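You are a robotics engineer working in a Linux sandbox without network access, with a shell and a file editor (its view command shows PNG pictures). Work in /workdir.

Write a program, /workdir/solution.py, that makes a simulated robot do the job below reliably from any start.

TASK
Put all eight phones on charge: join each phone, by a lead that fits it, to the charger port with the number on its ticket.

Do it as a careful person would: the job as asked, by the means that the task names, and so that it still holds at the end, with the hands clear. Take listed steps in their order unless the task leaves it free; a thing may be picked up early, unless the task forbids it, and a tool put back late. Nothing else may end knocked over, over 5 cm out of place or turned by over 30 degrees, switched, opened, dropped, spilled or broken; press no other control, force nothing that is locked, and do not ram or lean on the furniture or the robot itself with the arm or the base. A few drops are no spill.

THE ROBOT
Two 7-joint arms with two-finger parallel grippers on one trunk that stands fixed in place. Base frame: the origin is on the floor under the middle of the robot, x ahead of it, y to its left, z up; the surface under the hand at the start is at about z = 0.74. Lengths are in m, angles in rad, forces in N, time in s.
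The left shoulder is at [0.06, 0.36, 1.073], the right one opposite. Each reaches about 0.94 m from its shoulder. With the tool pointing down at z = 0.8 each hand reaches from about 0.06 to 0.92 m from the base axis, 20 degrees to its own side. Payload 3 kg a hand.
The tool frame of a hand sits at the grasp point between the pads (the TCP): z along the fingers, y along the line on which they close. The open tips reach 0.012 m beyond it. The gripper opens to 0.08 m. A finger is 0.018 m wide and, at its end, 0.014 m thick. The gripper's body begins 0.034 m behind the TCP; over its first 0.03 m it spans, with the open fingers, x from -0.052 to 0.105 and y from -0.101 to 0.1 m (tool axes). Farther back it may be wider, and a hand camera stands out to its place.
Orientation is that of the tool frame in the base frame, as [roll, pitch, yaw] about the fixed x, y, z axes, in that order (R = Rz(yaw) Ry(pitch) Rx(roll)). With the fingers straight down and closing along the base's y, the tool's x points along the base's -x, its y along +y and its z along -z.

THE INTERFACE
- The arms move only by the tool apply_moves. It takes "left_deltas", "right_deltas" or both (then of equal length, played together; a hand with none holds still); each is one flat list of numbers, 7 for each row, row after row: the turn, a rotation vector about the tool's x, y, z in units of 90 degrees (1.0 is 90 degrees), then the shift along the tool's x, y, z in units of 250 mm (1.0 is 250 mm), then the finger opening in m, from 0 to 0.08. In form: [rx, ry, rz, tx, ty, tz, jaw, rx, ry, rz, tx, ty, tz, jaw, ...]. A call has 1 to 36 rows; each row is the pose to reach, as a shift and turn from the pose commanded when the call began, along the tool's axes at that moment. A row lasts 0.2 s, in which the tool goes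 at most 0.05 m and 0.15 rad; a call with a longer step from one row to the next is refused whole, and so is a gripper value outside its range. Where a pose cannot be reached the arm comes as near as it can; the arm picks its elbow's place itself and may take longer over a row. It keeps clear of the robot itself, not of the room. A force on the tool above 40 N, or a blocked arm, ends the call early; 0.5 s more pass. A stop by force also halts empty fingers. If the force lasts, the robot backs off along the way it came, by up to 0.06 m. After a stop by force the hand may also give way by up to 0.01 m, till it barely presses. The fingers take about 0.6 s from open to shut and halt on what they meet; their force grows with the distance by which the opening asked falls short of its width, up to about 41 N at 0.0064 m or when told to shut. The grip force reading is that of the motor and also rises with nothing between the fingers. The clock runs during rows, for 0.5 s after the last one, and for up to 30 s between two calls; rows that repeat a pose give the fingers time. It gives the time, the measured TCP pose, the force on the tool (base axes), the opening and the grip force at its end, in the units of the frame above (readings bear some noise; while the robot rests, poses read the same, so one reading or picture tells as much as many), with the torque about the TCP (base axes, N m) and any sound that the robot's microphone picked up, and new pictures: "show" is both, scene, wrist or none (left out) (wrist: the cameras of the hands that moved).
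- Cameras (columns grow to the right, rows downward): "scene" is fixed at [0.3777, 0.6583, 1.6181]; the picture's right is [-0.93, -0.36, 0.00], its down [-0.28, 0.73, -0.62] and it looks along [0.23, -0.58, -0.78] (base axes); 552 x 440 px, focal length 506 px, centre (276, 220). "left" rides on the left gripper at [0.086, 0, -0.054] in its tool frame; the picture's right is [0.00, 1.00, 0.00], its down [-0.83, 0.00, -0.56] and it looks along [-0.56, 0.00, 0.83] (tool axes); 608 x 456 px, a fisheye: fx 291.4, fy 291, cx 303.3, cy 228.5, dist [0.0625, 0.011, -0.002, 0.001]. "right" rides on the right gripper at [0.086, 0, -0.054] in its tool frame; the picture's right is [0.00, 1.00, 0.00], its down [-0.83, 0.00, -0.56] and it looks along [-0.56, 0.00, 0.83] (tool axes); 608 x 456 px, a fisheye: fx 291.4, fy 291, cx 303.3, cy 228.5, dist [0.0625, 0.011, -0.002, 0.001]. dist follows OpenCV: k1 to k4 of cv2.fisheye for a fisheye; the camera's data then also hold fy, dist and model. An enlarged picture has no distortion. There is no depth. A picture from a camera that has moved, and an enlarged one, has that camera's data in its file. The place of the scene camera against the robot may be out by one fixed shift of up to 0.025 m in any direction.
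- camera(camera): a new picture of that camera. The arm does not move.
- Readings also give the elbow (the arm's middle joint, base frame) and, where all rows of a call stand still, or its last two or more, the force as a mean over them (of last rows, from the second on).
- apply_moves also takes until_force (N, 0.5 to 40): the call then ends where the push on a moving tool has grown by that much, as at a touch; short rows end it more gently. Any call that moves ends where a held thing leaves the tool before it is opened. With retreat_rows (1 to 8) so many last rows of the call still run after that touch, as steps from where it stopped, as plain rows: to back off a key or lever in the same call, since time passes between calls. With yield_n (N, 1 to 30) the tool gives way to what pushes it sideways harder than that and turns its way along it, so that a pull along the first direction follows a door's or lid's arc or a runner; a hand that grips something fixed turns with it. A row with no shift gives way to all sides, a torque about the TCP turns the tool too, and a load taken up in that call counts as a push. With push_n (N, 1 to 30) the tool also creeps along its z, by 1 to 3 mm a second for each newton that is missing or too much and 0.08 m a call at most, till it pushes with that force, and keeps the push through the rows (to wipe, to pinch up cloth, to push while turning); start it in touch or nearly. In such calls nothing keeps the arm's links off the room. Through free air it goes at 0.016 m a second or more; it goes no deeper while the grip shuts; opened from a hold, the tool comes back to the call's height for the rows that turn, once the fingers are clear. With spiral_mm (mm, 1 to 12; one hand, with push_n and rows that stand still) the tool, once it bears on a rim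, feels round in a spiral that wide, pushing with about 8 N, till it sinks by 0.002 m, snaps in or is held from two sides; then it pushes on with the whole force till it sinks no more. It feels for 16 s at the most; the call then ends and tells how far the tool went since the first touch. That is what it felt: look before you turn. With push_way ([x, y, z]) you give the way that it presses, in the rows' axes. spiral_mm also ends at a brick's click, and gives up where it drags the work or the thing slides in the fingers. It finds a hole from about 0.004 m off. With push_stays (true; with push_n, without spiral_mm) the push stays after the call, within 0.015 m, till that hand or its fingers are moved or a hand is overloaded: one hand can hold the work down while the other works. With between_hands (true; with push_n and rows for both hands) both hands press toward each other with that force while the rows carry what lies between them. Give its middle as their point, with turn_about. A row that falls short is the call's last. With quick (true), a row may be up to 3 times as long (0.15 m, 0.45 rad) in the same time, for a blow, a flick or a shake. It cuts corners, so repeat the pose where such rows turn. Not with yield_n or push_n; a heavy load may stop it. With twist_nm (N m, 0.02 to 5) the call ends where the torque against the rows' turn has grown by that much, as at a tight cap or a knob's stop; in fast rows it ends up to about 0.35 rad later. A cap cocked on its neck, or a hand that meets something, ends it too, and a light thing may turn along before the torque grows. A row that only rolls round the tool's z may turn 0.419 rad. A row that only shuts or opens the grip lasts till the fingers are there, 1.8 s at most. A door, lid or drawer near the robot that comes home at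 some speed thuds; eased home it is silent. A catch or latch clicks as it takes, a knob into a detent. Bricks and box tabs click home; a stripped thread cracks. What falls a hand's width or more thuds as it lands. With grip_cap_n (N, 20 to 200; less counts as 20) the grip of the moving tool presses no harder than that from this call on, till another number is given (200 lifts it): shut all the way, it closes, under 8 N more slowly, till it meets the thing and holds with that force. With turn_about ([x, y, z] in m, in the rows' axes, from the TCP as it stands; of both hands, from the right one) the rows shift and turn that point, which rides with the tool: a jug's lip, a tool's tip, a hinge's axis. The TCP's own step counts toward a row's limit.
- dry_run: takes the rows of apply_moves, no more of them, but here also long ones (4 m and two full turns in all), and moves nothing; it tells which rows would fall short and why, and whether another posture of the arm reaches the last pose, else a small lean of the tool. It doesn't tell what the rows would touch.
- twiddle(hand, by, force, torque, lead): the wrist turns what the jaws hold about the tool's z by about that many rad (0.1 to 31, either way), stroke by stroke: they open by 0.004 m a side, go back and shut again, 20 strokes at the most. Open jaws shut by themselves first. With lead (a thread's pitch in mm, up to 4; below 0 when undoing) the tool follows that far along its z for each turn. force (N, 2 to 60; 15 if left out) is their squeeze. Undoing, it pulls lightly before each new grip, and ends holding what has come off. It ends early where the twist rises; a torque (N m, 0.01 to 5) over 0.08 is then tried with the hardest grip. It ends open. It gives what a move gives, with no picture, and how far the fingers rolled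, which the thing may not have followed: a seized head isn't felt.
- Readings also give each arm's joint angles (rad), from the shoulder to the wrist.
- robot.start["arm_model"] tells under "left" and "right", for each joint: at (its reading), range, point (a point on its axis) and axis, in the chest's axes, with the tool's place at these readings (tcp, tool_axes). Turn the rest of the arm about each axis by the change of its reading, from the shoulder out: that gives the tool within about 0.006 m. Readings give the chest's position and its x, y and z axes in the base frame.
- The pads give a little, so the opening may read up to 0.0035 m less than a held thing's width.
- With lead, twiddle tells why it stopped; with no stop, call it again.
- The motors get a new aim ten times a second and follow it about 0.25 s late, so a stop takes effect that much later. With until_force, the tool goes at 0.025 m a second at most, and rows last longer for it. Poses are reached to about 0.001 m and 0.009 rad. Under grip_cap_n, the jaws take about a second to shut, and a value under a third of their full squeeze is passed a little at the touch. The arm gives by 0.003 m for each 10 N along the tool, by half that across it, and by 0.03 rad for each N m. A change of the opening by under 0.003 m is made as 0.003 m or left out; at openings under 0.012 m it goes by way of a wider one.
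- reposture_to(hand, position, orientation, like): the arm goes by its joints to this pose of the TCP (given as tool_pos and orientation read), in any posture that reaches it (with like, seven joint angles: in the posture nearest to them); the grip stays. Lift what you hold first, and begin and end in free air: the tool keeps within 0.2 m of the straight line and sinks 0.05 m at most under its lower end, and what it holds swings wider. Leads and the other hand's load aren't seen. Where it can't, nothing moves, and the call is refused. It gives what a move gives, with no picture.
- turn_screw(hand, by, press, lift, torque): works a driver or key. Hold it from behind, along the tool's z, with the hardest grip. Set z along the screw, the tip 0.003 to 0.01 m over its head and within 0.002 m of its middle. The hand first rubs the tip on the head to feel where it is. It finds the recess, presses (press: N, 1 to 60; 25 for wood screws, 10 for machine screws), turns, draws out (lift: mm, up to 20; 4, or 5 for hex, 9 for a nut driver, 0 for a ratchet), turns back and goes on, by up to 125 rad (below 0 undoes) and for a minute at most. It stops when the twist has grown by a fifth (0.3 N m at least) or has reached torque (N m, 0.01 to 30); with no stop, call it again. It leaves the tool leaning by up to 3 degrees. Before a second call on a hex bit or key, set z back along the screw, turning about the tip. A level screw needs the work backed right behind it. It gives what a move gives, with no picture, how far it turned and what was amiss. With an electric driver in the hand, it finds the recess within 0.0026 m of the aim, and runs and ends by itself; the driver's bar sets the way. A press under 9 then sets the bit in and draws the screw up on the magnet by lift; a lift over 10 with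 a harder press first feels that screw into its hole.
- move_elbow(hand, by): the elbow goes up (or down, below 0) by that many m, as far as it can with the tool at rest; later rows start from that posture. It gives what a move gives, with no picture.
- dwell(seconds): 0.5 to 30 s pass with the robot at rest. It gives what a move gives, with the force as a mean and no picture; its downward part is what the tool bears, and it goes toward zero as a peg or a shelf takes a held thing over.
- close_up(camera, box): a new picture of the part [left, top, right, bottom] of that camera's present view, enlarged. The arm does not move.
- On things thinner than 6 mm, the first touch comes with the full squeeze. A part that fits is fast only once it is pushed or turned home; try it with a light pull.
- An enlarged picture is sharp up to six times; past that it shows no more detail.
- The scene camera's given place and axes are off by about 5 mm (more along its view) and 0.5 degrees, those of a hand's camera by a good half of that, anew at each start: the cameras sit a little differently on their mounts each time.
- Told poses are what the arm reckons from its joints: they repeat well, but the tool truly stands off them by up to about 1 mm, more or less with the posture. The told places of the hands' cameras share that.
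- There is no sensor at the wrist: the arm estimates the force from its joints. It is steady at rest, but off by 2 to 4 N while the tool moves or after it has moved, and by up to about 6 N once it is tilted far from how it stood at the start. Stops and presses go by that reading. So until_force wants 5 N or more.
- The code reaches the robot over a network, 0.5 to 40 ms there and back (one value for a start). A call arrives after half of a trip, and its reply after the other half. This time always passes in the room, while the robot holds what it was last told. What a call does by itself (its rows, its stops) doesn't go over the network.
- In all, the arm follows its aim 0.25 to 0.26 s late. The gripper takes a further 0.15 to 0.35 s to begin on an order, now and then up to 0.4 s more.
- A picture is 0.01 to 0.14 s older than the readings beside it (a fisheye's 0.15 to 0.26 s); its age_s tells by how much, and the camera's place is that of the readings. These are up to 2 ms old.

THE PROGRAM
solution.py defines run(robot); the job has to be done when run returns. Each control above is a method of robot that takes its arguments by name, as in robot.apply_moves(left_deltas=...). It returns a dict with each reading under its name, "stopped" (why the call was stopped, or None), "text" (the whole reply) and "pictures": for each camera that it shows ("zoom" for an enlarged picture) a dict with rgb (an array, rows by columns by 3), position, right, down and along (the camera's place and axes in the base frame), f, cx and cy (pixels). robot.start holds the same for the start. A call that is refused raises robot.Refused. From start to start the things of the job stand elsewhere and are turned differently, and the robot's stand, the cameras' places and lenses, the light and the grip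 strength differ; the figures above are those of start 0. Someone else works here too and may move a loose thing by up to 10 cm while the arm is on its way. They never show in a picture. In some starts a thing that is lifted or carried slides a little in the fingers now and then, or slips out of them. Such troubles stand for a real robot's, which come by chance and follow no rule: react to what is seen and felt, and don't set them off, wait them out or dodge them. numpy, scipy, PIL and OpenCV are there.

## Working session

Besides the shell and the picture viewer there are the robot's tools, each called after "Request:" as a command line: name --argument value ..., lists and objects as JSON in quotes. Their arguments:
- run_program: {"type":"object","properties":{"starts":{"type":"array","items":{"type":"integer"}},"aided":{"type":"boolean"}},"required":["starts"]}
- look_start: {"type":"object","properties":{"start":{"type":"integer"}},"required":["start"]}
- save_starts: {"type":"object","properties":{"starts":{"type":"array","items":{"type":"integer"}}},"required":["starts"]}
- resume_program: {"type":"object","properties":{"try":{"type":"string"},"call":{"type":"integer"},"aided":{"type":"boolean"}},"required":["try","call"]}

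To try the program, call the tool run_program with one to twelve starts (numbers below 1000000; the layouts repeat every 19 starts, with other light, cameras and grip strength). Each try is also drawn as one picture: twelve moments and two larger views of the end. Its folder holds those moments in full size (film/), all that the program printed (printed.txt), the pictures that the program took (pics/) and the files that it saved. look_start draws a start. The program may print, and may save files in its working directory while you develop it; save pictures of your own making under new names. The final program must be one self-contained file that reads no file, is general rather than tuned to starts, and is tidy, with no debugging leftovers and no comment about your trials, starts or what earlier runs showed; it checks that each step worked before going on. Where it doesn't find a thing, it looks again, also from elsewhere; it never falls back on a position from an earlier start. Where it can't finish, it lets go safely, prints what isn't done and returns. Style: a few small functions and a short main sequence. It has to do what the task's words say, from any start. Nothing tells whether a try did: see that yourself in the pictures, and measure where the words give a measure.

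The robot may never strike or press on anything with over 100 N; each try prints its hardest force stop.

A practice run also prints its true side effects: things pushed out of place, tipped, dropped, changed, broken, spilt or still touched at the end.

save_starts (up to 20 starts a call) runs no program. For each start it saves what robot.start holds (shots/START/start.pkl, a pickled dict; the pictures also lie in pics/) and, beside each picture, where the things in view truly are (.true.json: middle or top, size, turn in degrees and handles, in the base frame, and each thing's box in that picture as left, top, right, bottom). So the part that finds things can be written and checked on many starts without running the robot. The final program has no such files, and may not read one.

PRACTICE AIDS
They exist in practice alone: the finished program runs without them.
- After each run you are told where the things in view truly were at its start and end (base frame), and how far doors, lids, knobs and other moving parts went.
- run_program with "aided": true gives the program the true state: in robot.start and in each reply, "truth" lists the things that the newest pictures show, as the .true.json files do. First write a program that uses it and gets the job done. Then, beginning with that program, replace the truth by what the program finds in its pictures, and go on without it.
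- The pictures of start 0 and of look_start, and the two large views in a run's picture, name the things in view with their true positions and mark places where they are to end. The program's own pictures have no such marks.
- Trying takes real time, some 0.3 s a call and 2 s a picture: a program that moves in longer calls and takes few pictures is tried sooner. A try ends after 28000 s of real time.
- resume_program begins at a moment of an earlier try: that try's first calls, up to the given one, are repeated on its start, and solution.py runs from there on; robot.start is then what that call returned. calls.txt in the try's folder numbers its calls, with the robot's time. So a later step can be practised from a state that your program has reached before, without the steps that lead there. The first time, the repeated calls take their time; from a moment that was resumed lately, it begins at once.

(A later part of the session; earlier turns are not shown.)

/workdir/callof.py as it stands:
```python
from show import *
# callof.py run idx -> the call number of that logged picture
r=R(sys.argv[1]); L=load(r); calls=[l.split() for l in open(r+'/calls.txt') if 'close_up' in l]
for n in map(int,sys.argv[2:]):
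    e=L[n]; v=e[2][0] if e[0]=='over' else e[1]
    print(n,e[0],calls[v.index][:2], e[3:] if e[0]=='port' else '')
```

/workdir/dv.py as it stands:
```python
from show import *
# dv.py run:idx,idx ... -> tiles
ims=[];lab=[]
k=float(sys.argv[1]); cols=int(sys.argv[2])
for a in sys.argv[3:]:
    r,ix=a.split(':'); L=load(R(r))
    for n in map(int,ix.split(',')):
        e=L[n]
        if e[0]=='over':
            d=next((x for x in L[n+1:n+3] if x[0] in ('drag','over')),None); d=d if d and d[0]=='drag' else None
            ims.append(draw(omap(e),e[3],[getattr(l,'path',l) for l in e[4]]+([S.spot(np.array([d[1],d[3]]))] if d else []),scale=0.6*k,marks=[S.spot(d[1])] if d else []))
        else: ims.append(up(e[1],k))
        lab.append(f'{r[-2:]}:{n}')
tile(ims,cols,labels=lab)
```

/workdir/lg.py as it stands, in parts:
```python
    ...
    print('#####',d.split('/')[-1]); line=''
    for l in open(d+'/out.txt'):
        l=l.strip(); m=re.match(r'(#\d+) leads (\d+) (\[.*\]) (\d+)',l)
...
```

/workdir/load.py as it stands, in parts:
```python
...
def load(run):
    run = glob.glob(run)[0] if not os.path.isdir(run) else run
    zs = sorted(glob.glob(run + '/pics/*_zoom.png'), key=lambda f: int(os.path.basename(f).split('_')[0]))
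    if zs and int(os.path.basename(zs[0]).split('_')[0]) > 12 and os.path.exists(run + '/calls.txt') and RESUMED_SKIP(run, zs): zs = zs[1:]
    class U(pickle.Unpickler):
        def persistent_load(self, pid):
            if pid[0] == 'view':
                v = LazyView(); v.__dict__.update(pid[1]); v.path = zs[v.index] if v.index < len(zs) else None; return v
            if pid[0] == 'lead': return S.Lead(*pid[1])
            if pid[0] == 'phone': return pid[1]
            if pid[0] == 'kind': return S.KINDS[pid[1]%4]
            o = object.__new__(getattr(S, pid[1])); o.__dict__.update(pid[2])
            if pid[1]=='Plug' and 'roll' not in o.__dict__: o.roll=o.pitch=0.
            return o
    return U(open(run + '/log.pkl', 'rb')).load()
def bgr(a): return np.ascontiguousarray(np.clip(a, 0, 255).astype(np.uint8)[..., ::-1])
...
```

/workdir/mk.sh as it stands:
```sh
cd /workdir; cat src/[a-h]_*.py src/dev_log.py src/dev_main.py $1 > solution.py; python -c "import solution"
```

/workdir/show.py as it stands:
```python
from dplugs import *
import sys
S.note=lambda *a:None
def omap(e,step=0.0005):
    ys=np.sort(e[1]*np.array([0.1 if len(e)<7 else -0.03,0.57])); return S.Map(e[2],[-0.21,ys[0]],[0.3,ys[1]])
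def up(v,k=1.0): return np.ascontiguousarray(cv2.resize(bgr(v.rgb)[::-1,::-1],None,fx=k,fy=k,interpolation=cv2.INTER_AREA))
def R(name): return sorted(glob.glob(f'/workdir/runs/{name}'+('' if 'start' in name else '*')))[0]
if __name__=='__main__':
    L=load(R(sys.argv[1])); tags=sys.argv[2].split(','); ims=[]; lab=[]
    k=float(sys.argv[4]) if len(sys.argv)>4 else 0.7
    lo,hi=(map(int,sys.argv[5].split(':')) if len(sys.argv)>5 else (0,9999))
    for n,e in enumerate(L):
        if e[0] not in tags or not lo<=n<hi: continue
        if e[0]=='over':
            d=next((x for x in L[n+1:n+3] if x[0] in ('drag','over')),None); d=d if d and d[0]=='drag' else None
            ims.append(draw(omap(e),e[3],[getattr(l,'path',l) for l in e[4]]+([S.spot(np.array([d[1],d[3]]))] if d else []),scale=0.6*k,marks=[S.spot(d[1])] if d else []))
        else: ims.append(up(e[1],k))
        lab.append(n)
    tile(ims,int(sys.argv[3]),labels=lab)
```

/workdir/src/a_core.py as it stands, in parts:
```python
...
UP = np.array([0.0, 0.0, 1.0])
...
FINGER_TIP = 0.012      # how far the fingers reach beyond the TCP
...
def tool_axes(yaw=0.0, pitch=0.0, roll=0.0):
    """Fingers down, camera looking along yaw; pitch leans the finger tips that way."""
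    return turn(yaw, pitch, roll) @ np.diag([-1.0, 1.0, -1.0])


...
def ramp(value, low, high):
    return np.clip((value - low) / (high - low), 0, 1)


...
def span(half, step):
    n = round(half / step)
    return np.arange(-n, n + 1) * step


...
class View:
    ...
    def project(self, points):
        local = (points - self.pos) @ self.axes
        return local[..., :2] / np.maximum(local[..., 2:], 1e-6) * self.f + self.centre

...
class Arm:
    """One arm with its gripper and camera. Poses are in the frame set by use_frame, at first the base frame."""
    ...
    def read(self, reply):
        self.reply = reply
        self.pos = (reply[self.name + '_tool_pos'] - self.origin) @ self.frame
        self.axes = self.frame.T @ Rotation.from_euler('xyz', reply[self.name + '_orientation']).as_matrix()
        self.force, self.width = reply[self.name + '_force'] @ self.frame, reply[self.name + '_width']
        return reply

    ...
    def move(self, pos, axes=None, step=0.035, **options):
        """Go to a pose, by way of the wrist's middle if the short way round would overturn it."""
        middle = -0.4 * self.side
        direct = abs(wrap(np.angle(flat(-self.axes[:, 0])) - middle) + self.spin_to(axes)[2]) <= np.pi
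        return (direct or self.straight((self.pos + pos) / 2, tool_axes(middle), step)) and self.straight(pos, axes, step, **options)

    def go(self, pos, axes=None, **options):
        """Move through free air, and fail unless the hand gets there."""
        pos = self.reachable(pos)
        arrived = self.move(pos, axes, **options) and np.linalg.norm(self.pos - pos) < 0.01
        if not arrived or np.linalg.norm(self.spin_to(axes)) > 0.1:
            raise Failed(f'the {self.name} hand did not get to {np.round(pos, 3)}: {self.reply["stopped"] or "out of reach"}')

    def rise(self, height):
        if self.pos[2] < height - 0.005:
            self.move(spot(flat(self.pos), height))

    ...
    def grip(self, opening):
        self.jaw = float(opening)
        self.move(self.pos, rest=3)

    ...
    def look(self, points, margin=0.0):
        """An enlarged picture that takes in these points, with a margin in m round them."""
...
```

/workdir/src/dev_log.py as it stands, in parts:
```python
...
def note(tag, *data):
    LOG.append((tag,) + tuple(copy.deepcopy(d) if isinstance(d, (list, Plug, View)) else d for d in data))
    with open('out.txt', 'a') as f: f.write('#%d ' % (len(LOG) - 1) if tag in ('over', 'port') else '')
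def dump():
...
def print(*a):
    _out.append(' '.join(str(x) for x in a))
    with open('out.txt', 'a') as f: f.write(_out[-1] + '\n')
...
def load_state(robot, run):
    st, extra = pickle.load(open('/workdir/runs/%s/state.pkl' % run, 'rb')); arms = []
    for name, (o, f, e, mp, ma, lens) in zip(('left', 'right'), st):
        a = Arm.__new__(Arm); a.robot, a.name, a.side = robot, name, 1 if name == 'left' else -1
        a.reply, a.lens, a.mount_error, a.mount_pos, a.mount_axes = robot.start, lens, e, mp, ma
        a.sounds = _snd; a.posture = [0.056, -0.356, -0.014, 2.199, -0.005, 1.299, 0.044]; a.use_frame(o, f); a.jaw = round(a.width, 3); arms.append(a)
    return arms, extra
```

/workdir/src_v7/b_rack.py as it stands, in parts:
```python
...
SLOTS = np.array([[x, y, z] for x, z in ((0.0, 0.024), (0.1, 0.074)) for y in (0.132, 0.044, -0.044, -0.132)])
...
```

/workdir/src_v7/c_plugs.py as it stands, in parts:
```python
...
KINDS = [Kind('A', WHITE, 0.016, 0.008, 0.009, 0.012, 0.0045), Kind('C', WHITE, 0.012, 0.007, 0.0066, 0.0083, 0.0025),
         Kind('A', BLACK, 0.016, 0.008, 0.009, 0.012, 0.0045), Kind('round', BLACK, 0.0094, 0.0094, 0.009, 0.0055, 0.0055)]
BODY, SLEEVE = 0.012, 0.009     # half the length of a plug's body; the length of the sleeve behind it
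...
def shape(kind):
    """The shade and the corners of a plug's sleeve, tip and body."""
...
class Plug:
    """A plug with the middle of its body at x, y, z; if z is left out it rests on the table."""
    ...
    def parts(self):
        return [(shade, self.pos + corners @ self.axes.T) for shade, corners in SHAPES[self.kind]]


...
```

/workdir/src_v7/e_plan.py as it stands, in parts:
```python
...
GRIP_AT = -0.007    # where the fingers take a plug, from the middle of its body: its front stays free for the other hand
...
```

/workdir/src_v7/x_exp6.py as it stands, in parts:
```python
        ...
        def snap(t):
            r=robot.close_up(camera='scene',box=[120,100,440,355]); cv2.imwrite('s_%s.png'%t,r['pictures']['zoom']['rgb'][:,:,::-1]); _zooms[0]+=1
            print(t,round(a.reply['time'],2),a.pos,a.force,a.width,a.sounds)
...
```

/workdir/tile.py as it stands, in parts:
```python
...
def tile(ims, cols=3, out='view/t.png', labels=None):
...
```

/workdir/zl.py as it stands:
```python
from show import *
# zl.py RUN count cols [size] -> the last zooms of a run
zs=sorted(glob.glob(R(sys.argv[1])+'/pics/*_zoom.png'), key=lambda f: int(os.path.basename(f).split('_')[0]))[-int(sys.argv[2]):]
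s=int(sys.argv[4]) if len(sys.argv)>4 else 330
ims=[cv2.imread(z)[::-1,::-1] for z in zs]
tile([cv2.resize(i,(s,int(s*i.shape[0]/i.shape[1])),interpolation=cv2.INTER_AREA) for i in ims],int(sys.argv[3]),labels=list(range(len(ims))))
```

View /workdir/view/t.png

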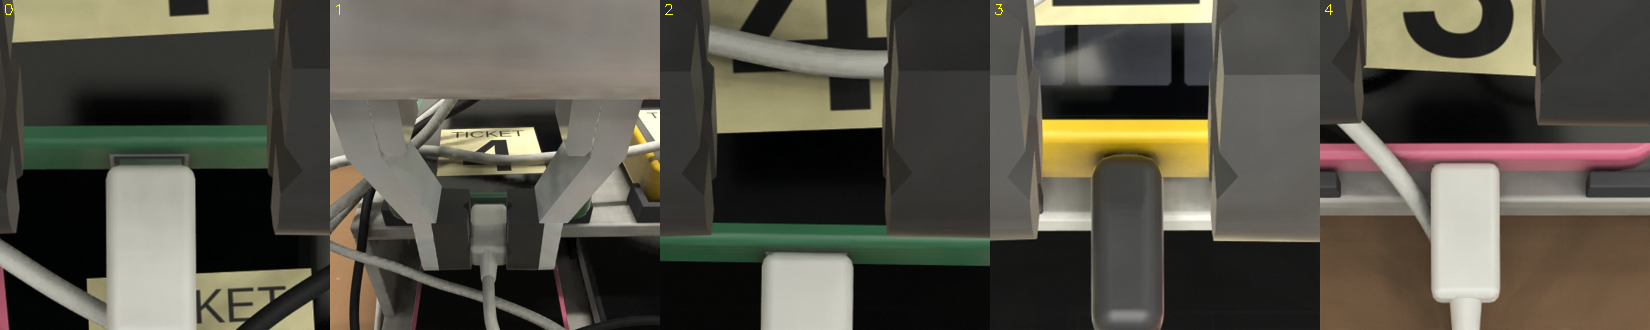

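```bash
cd /workdir
cat > dseat2.py <<'EOF'
from show import *
from scipy import ndimage
def seat(view, kind, port):
    scale = np.linalg.norm(port - view.pos) / view.f / 0.00025
    logs = np.log(cv2.resize(np.float32(view.rgb), None, fx=scale, fy=scale, interpolation=cv2.INTER_AREA) + 8)
    dx, dy = (ndimage.gaussian_filter(logs, (1.2, 1.2, 0), order) for order in ((0, 1, 0), (1, 0, 0)))
    best=(0,)
    for x, y in S.product(S.span(0.004,0.0005), S.span(0.0015,0.0005)):
        body = S.Plug(kind, port[0] + x - S.BODY, port[1] + y, 0, z=port[2]).parts()[2][1]
        hull = cv2.convexHull(np.float32((view.project(body) + 0.5) * scale - 0.5))[:, 0] @ [1, 1j]
        hull = np.r_[hull, hull[0]]
        reach = np.r_[0, np.cumsum(abs(np.diff(hull)))]
        pts = np.interp(np.linspace(0, reach[-1], 81), reach, hull)
        along = np.diff(pts) / abs(np.diff(pts)); pts = (pts[1:] + pts[:-1]) / 2
        r, c = np.clip(np.int32(pts.imag+.5), 0, logs.shape[0]-1), np.clip(np.int32(pts.real+.5), 0, logs.shape[1]-1)
        g = (dx[r, c] + 1j * dy[r, c]) / along[:, None]
        e = np.linalg.norm(g.imag,axis=1) - 3 * np.linalg.norm(g.real,axis=1)
        s = np.mean(S.ramp(e, 0, 0.03)) + 0.3*np.mean(S.ramp(e, 0, 0.3))
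        best = max(best, (s, x, y))
    return best
rows=[]
for a in sys.argv[1:]:
    for r in sorted(glob.glob('/workdir/runs/'+a+'*')):
      if not os.path.exists(r+'/log.pkl'): continue
      for n,e in enumerate(load(r)):
        if e[0]!='check' or e[3]!='C': continue
        view,port,name=e[1:4]
        rows.append((seat(view,S.KINDS[1],port),r[-11:-8]+'/'+r[-2:]+':%d'%n,view))
good=[r for r in rows if r[0][0]>0.42]
print(len(rows),len(good),np.unique([round(r[0][1]*1e3,1) for r in good],return_counts=True))
good.sort(key=lambda r:r[0][1])
def crop(v): 
    im=up(v); h,w=im.shape[:2]; return cv2.resize(im[h//5:4*h//5,w//5:4*w//5],(200,180))
sel=good[:12]+good[-4:]
tile([crop(r[2]) for r in sel],8,labels=['%s %.1f'%(r[1],r[0][1]*1e3) for r in sel])
EOF
python dseat2.py 044 053 030
```

```text
148 125 (array([-1.5, -1. , -0.5,  0. ,  0.5,  1. ,  1.5,  4. ]), array([ 2,  8, 19, 29, 44, 19,  3,  1]))
```

View /workdir/view/t.png

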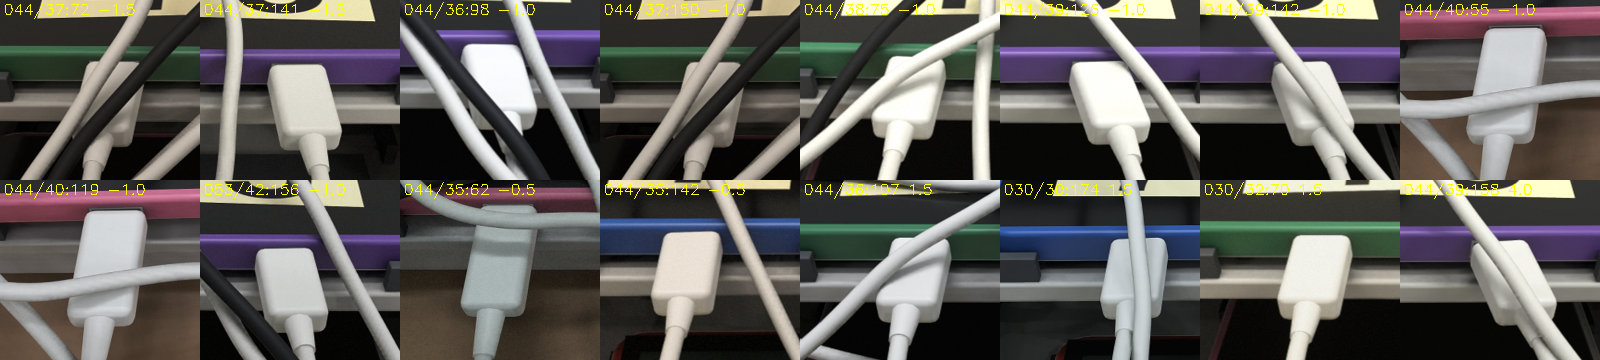

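```bash
cd /workdir && cat > ddone.py <<'EOF'
from show import *
import re
ims=[];lab=[]
for a in sys.argv[1:]:
    r,ph=a.split(':'); r=R(r); L=load(r); lines=open(r+'/out.txt').read().splitlines()
    ins=[(i,l.split()[2:4]) for i,l in enumerate(lines) if l.startswith('== in')]
    dones=[(n,e) for n,e in enumerate(L) if e[0]=='done']
    for (i,k),(n,e) in zip(ins,dones):
        if k==[ph,'1']:
            print(a,n,[re.sub(r"\['heard.*snap.*","SNAP",l)[5:] for l in lines[i-3:i] if l.startswith('push')])
            im=up(e[1]); h,w=im.shape[:2]; ims.append(cv2.resize(im[h//8:5*h//8,w//4:3*w//4],(230,200))); lab.append(f'{a[-4:]} {n}')
tile(ims,8,labels=lab)
EOF
python ddone.py 044_start36:5 044_start38:4 044_start39:5 044_start40:3 044_start35:3 044_start37:4 044_start37:5 053_start42:5 044_start40:4 044_start35:5 044_start37:8 044_start37:3 053_start43:4 053_start51:4 053_start42:4 053_start44:4
```

```text
044_start36:5 63 ['9 True [ 4.3  0.4 -0.3] []', '24 False [ 8.2  0.4 -0.4] SNAP']
044_start38:4 18 ['9 True [ 2.9 -0.  -1.1] []', '24 False [ 8.5 -0.6 -1.4] SNAP']
044_start39:5 102 ['9 True [ 5.1  0.  -0.8] []', '24 False [11.6 -0.1 -0.9] SNAP']
044_start40:3 40 ['9 True [-3.2 -0.2 -0. ] []', '24 True [ 5.6  0.6 -0.1] SNAP']
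044_start35:3 45 ['9 True [-0.7 -0.6 -0.7] []', '24 True [ 5.8 -0.6 -0.4] SNAP']
044_start37:4 20 ['9 True [ 2.4  0.1 -0.2] []', '24 True [ 7.5  0.7 -0.1] SNAP']
044_start37:5 88 ['9 True [4.4 0.5 0.3] []', '24 False [8.5 0.9 0.2] SNAP']
053_start42:5 88 ['9 True [8.  0.3 0.1] []', '24 False [10.4  0.6  0. ] SNAP']
044_start40:4 29 ['9 True [ 1.4  0.4 -0. ] []', '24 True [ 6.3  0.3 -0.3] SNAP']
044_start35:5 74 ['9 True [ 1.  -0.2  0.1] []', '24 True [ 6.4 -0.6 -0.9] SNAP']
044_start37:8 112 ['9 True [3.1 0.1 1.2] []', '24 True [7.3 0.4 0.6] SNAP']
044_start37:3 46 ['9 True [-0.4  0.4 -0.6] []', '24 True [ 3.9  0.5 -0.3] []', '33 False [ 6.1  0.6 -0.2] SNAP']
053_start43:4 16 ['9 True [0.6 0.1 0.4] []', '24 True [ 6.3 -0.1  0.5] SNAP']
053_start51:4 20 ['9 True [-0.1 -0.6  0.5] []', '24 True [ 6.1 -0.2  0. ] SNAP']
053_start42:4 44 ['9 True [1.5 0.1 0.4] []', '24 True [ 7.1 -0.5  0.2] SNAP']
053_start44:4 29 ['9 True [3.3 0.2 0.4] []', '24 True [ 8.6 -0.3  0.6] SNAP']
```

View /workdir/view/t.png

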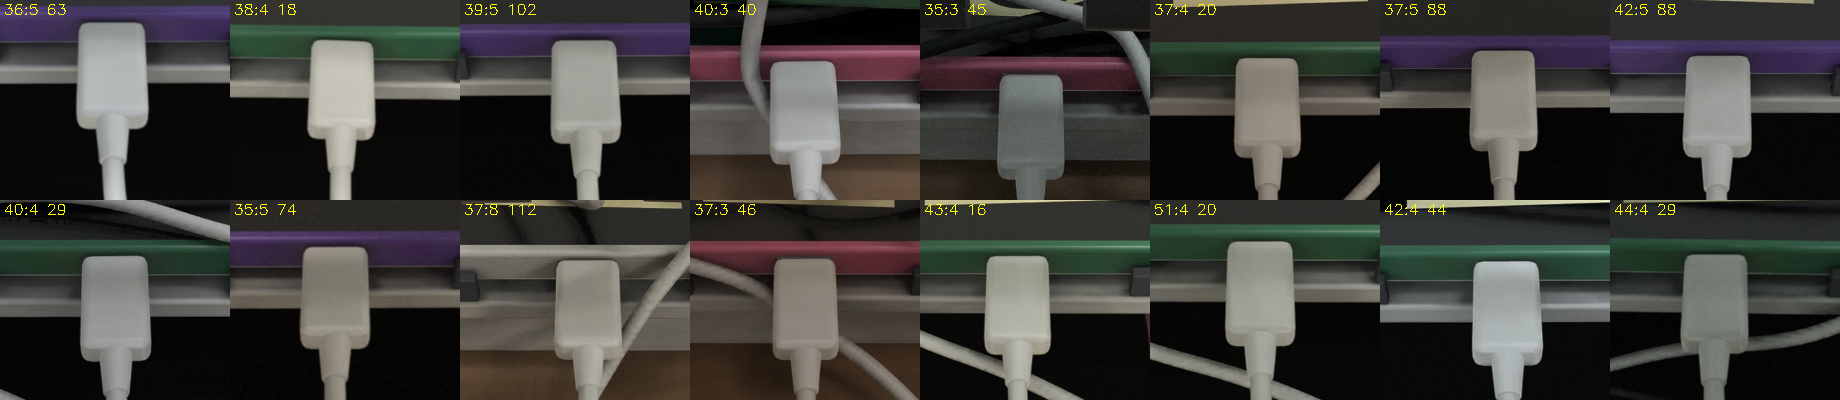

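```bash
cd /workdir && python callof.py 044_start35 45 && cat > src/x_exp34.py <<'EOF'

def run(robot):
    arms, numbers = load_state(robot, '044_start35'); arm = arms[0]
    def shot(tag, pic=False):
        print(tag, (1e3 * (arm.pos - pos)).round(1), arm.force.round(1), arm.width, arm.sounds, bool(arm.reply['stopped']))
        if pic: note('g', arm.look(port - [0.006, 0, 0], 0.016))
    try:
        kind = KINDS[1]; port = np.array([0, arm.pos[1], 0.0293]); axes = tool_axes()
        pos = port - [BODY, 0, 0] - axes @ np.array([GRIP_AT, 0, FINGER_TIP - kind.height / 2])
        shot('start', True)
        arm.jaw = 0.02
        arm.go(pos + 0.016 * UP, axes, rest=2); arm.move(pos, axes, until_force=8, rest=1); shot('down', True)
        arm.grip(0); shot('grip', True)
        for i in range(STEPS_):
            arm.move(arm.pos + [WAY_ * 0.001, 0, 0], rest=1); shot('step %d' % (i + 1), i % 4 == 3)
    finally: dump()
STEPS_, WAY_ = 16, -1
EOF
sh mk.sh "src/x_exp34.py"
```

```text
45 done ['274', '398.9'] 
```

Request:
resume_program --try "044_start35" --call 274

```text
start 35: the program ran to its end; ended at 418 s after 26 calls; force stops 0; side effects: cs lead3 b is still touched; picture: runs/063_start35/film.png
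truly, at the start (base frame, m): short white lead middle [0.493, 0.206, 0.742]; white usb a plug middle [0.648, 0.21, 0.744], turned -93.0 degrees; white usb c plug middle [0.589, 0.185, 0.743], turned -95.0 degrees; short white lead middle [0.524, -0.39, 0.743]; white usb a plug middle [0.677, -0.417, 0.744], turned -98.0 degrees; white usb c plug middle [0.616, -0.426, 0.743], turned -108.0 degrees; short black lead middle [0.408, 0.317, 0.742]; black usb a plug middle [0.567, 0.324, 0.744], turned -92.0 degrees; black round plug middle [0.501, 0.295, 0.745], turned -92.0 degrees; short white lead middle [0.448, -0.479, 0.742]; white usb a plug middle [0.607, -0.475, 0.744], turned -94.0 degrees; white usb c plug middle [0.539, -0.503, 0.743], turned -94.0 degrees; short white lead middle [0.448, 0.248, 0.743]; white usb a plug middle [0.608, 0.287, 0.744], turned -81.0 degrees; white usb c plug middle [0.533, 0.247, 0.744], turned -69.0 degrees; short black lead middle [0.544, -0.337, 0.742]
truly, at the end (base frame, m): short white lead middle [0.536, 0.007, 0.81]; white usb a plug middle [0.685, -0.077, 0.876], turned -90.0 degrees; white usb c plug middle [0.446, 0.007, 0.768], turned -90.0 degrees; short white lead middle [0.524, -0.39, 0.743]; white usb a plug middle [0.677, -0.417, 0.744], turned -98.0 degrees; white usb c plug middle [0.616, -0.426, 0.743], turned -108.0 degrees; short black lead middle [0.54, -0.007, 0.809]; black usb a plug middle [0.685, -0.045, 0.876], turned -90.0 degrees; black round plug middle [0.564, -0.081, 0.822], turned 169.0 degrees; short white lead middle [0.448, -0.479, 0.742]; white usb a plug middle [0.607, -0.475, 0.744], turned -94.0 degrees; white usb c plug middle [0.539, -0.503, 0.743], turned -94.0 degrees; short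 white lead middle [0.575, -0.009, 0.827]; white usb a plug middle [0.685, -0.109, 0.876], turned -90.0 degrees; white usb c plug middle [0.562, 0.007, 0.819], turned -90.0 degrees; short black lead middle [0.544, -0.337, 0.742]
```

```bash
cd /workdir; cat runs/063*/out.txt | cut -c1-150; python zl.py 063 7 7 260
```

```text
start [-0.2  0.  43.2] [-0.4  1.1 -0.4] 0.0151 [] False
down [ 0.7 -0.2  0.7] [-2.   1.3  1.4] 0.0203 [] False
grip [ 0.7 -0.3  0.8] [-2.1  1.3  1.3] 0.0108 [] False
step 1 [-0.3 -0.7  0.7] [1.2 0.5 0.6] 0.0108 [] False
step 2 [-0.3 -0.7  0.7] [ 3.6 -0.1  0.6] 0.0108 [] False
step 3 [-0.3 -0.7  0.7] [ 7.6 -0.7  0.7] 0.0108 [] False
step 4 [-0.3 -0.7  0.7] [ 7.6 -0.7  0.6] 0.0108 [] False
step 5 [-1.7 -0.4  0.5] [ 7.3 -0.2  1.3] 0.0108 [] False
step 6 [-3.3 -0.2  0.6] [5.4 0.8 1.2] 0.0108 [] False
step 7 [-3.5 -0.2  0.6] [6.6 0.2 1.2] 0.0108 [] False
  !! 410.7 left [-0.0271  0.1313  0.0381] None ['heard: pop']
step 8 [-8.1 -0.5  0.3] [-0.3 -0.8  0.6] 0.0108 ['heard: pop'] False
step 9 [-7.9 -0.6  0.4] [-0.3 -0.7  0.7] 0.0108 ['heard: pop'] False
step 10 [-9.3 -0.7  0.3] [ 0.3  0.5 -0.2] 0.0108 ['heard: pop'] False
step 11 [-10.8  -0.6   0.6] [-0.3 -0.5 -0.6] 0.0108 ['heard: pop'] False
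step 12 [-11.5  -0.2   0.3] [-0.8  0.1 -1.3] 0.0108 ['heard: pop'] False
step 13 [-12.   -0.8   0.5] [-0.5  0.5  0.3] 0.0108 ['heard: pop'] False
step 14 [-13.8  -0.4   0.4] [-0.4  0.9  0. ] 0.0108 ['heard: pop'] False
step 15 [-13.7  -0.3   0.3] [-0.5  1.   0.1] 0.0108 ['heard: pop'] False
step 16 [-15.4  -0.7   0.4] [0.3 1.3 0.3] 0.0108 ['heard: pop'] False
```

View /workdir/view/t.png

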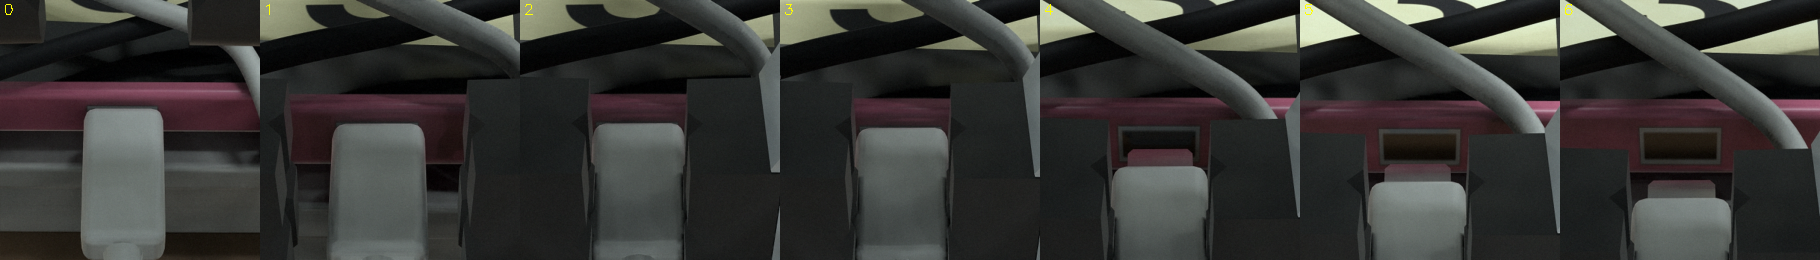

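```bash
cd /workdir
cat > src/x_exp35.py <<'EOF'

def run(robot):
    arms, numbers = load_state(robot, RUN_); arm = arms[0]
    try:
        arm.jaw = 0.08; arm.rise(0.2)
        for x, z, pitch, row in ((0.15, 0.24, -0.3, 4), (0.06, 0.22, -0.15, 0)):
            arm.move(np.array([x, arm.side * 0.088, z]), tool_axes(0, pitch), rest=2)
            note('g', arm.look([[x, arm.side * y, z] for x, z in ((-0.06, 0), (0.2, 0.09)) for y in (-0.03, 0.23)]))
            for slot in (row, row + 1):
                note('g', arm.look(SLOTS[slot] + [-0.008, 0, 0.006], 0.028))
    finally: dump()
RUN_ = '044_start35'
EOF
sh mk.sh "src/x_exp35.py"
```

```text
(no output)
```

Request:
resume_program --try "044_start35" --call 274

```text
start 35: the program ran to its end; ended at 404 s after 9 calls; force stops 0; side effects: none; picture: runs/064_start35/film.png
truly, at the start (base frame, m): short white lead middle [0.493, 0.206, 0.742]; white usb a plug middle [0.648, 0.21, 0.744], turned -93.0 degrees; white usb c plug middle [0.589, 0.185, 0.743], turned -95.0 degrees; short white lead middle [0.524, -0.39, 0.743]; white usb a plug middle [0.677, -0.417, 0.744], turned -98.0 degrees; white usb c plug middle [0.616, -0.426, 0.743], turned -108.0 degrees; short black lead middle [0.408, 0.317, 0.742]; black usb a plug middle [0.567, 0.324, 0.744], turned -92.0 degrees; black round plug middle [0.501, 0.295, 0.745], turned -92.0 degrees; short white lead middle [0.448, -0.479, 0.742]; white usb a plug middle [0.607, -0.475, 0.744], turned -94.0 degrees; white usb c plug middle [0.539, -0.503, 0.743], turned -94.0 degrees; short white lead middle [0.448, 0.248, 0.743]; white usb a plug middle [0.608, 0.287, 0.744], turned -81.0 degrees; white usb c plug middle [0.533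, 0.247, 0.744], turned -69.0 degrees; short black lead middle [0.544, -0.337, 0.742]
truly, at the end (base frame, m): short white lead middle [0.541, 0.007, 0.81]; white usb a plug middle [0.685, -0.077, 0.876], turned -90.0 degrees; white usb c plug middle [0.462, 0.007, 0.768], turned -90.0 degrees; short white lead middle [0.524, -0.39, 0.743]; white usb a plug middle [0.677, -0.417, 0.744], turned -98.0 degrees; white usb c plug middle [0.616, -0.426, 0.743], turned -108.0 degrees; short black lead middle [0.54, -0.007, 0.808]; black usb a plug middle [0.685, -0.045, 0.876], turned -90.0 degrees; black round plug middle [0.564, -0.081, 0.822], turned 170.0 degrees; short white lead middle [0.448, -0.479, 0.742]; white usb a plug middle [0.607, -0.475, 0.744], turned -94.0 degrees; white usb c plug middle [0.539, -0.503, 0.743], turned -94.0 degrees; short white lead middle [0.575, -0.009, 0.827]; white usb a plug middle [0.685, -0.109, 0.876], turned -90.0 degrees; white usb c plug middle [0.562, 0.007, 0.819], turned -90.0 degrees; short black lead middle [0.544, -0.337, 0.742]
```

```bash
cd /workdir && sed -i "s/RUN_ = '044_start35'/RUN_ = '053_start43'/" src/x_exp35.py && sh mk.sh "src/x_exp35.py"
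```

```text
(no output)
```

Request:
resume_program --try "053_start43" --call 330

```text
start 43: the program ran to its end; ended at 489 s after 8 calls; force stops 0; side effects: none; picture: runs/065_start43/film.png
truly, at the start (base frame, m): short white lead middle [0.539, 0.265, 0.743]; white usb a plug middle [0.672, 0.254, 0.744], turned -69.0 degrees; white usb c plug middle [0.622, 0.2, 0.743], turned -69.0 degrees; short white lead middle [0.513, -0.237, 0.752]; white usb a plug middle [0.666, -0.276, 0.744], turned -110.0 degrees; white usb c plug middle [0.593, -0.283, 0.743], turned -110.0 degrees; short black lead middle [0.531, 0.423, 0.742]; black usb a plug middle [0.69, 0.42, 0.744], turned -96.0 degrees; black round plug middle [0.623, 0.395, 0.745], turned -96.0 degrees; short white lead middle [0.475, -0.328, 0.742]; white usb a plug middle [0.635, -0.329, 0.744], turned -95.0 degrees; white usb c plug middle [0.566, -0.355, 0.743], turned -95.0 degrees; short white lead middle [0.373, 0.389, 0.742]; white usb a plug middle [0.526, 0.344, 0.744], turned -112.0 degrees; white usb c plug middle [0.453, 0.338, 0.743], turned -112.0 degrees; short black lead middle [0.349, -0.202, 0.741]
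truly, at the end (base frame, m): short white lead middle [0.491, 0.118, 0.814]; white usb a plug middle [0.635, 0.023, 0.876], turned -90.0 degrees; white usb c plug middle [0.412, 0.107, 0.769], turned -90.0 degrees; short white lead middle [0.513, -0.237, 0.752]; white usb a plug middle [0.666, -0.276, 0.744], turned -110.0 degrees; white usb c plug middle [0.593, -0.283, 0.743], turned -110.0 degrees; short black lead middle [0.508, 0.094, 0.817]; black usb a plug middle [0.635, 0.054, 0.876], turned -87.0 degrees; black round plug middle [0.513, 0.019, 0.822], turned -90.0 degrees; short white lead middle [0.475, -0.328, 0.742]; white usb a plug middle [0.635, -0.329, 0.744], turned -95.0 degrees; white usb c plug middle [0.566, -0.355, 0.743], turned -95.0 degrees; short white lead middle [0.509, 0.09, 0.83]; white usb a plug middle [0.635, -0.01, 0.876], turned -88.0 degrees; white usb c plug middle [0.469, 0.115, 0.825], turned -95.0 degrees; short black lead middle [0.349, -0.202, 0.741]
```

```bash
cd /workdir; python dv.py 0.5 6 064:0,1,2,3,4,5 065:0,1,2,3,4,5
```

```text
(no output)
```

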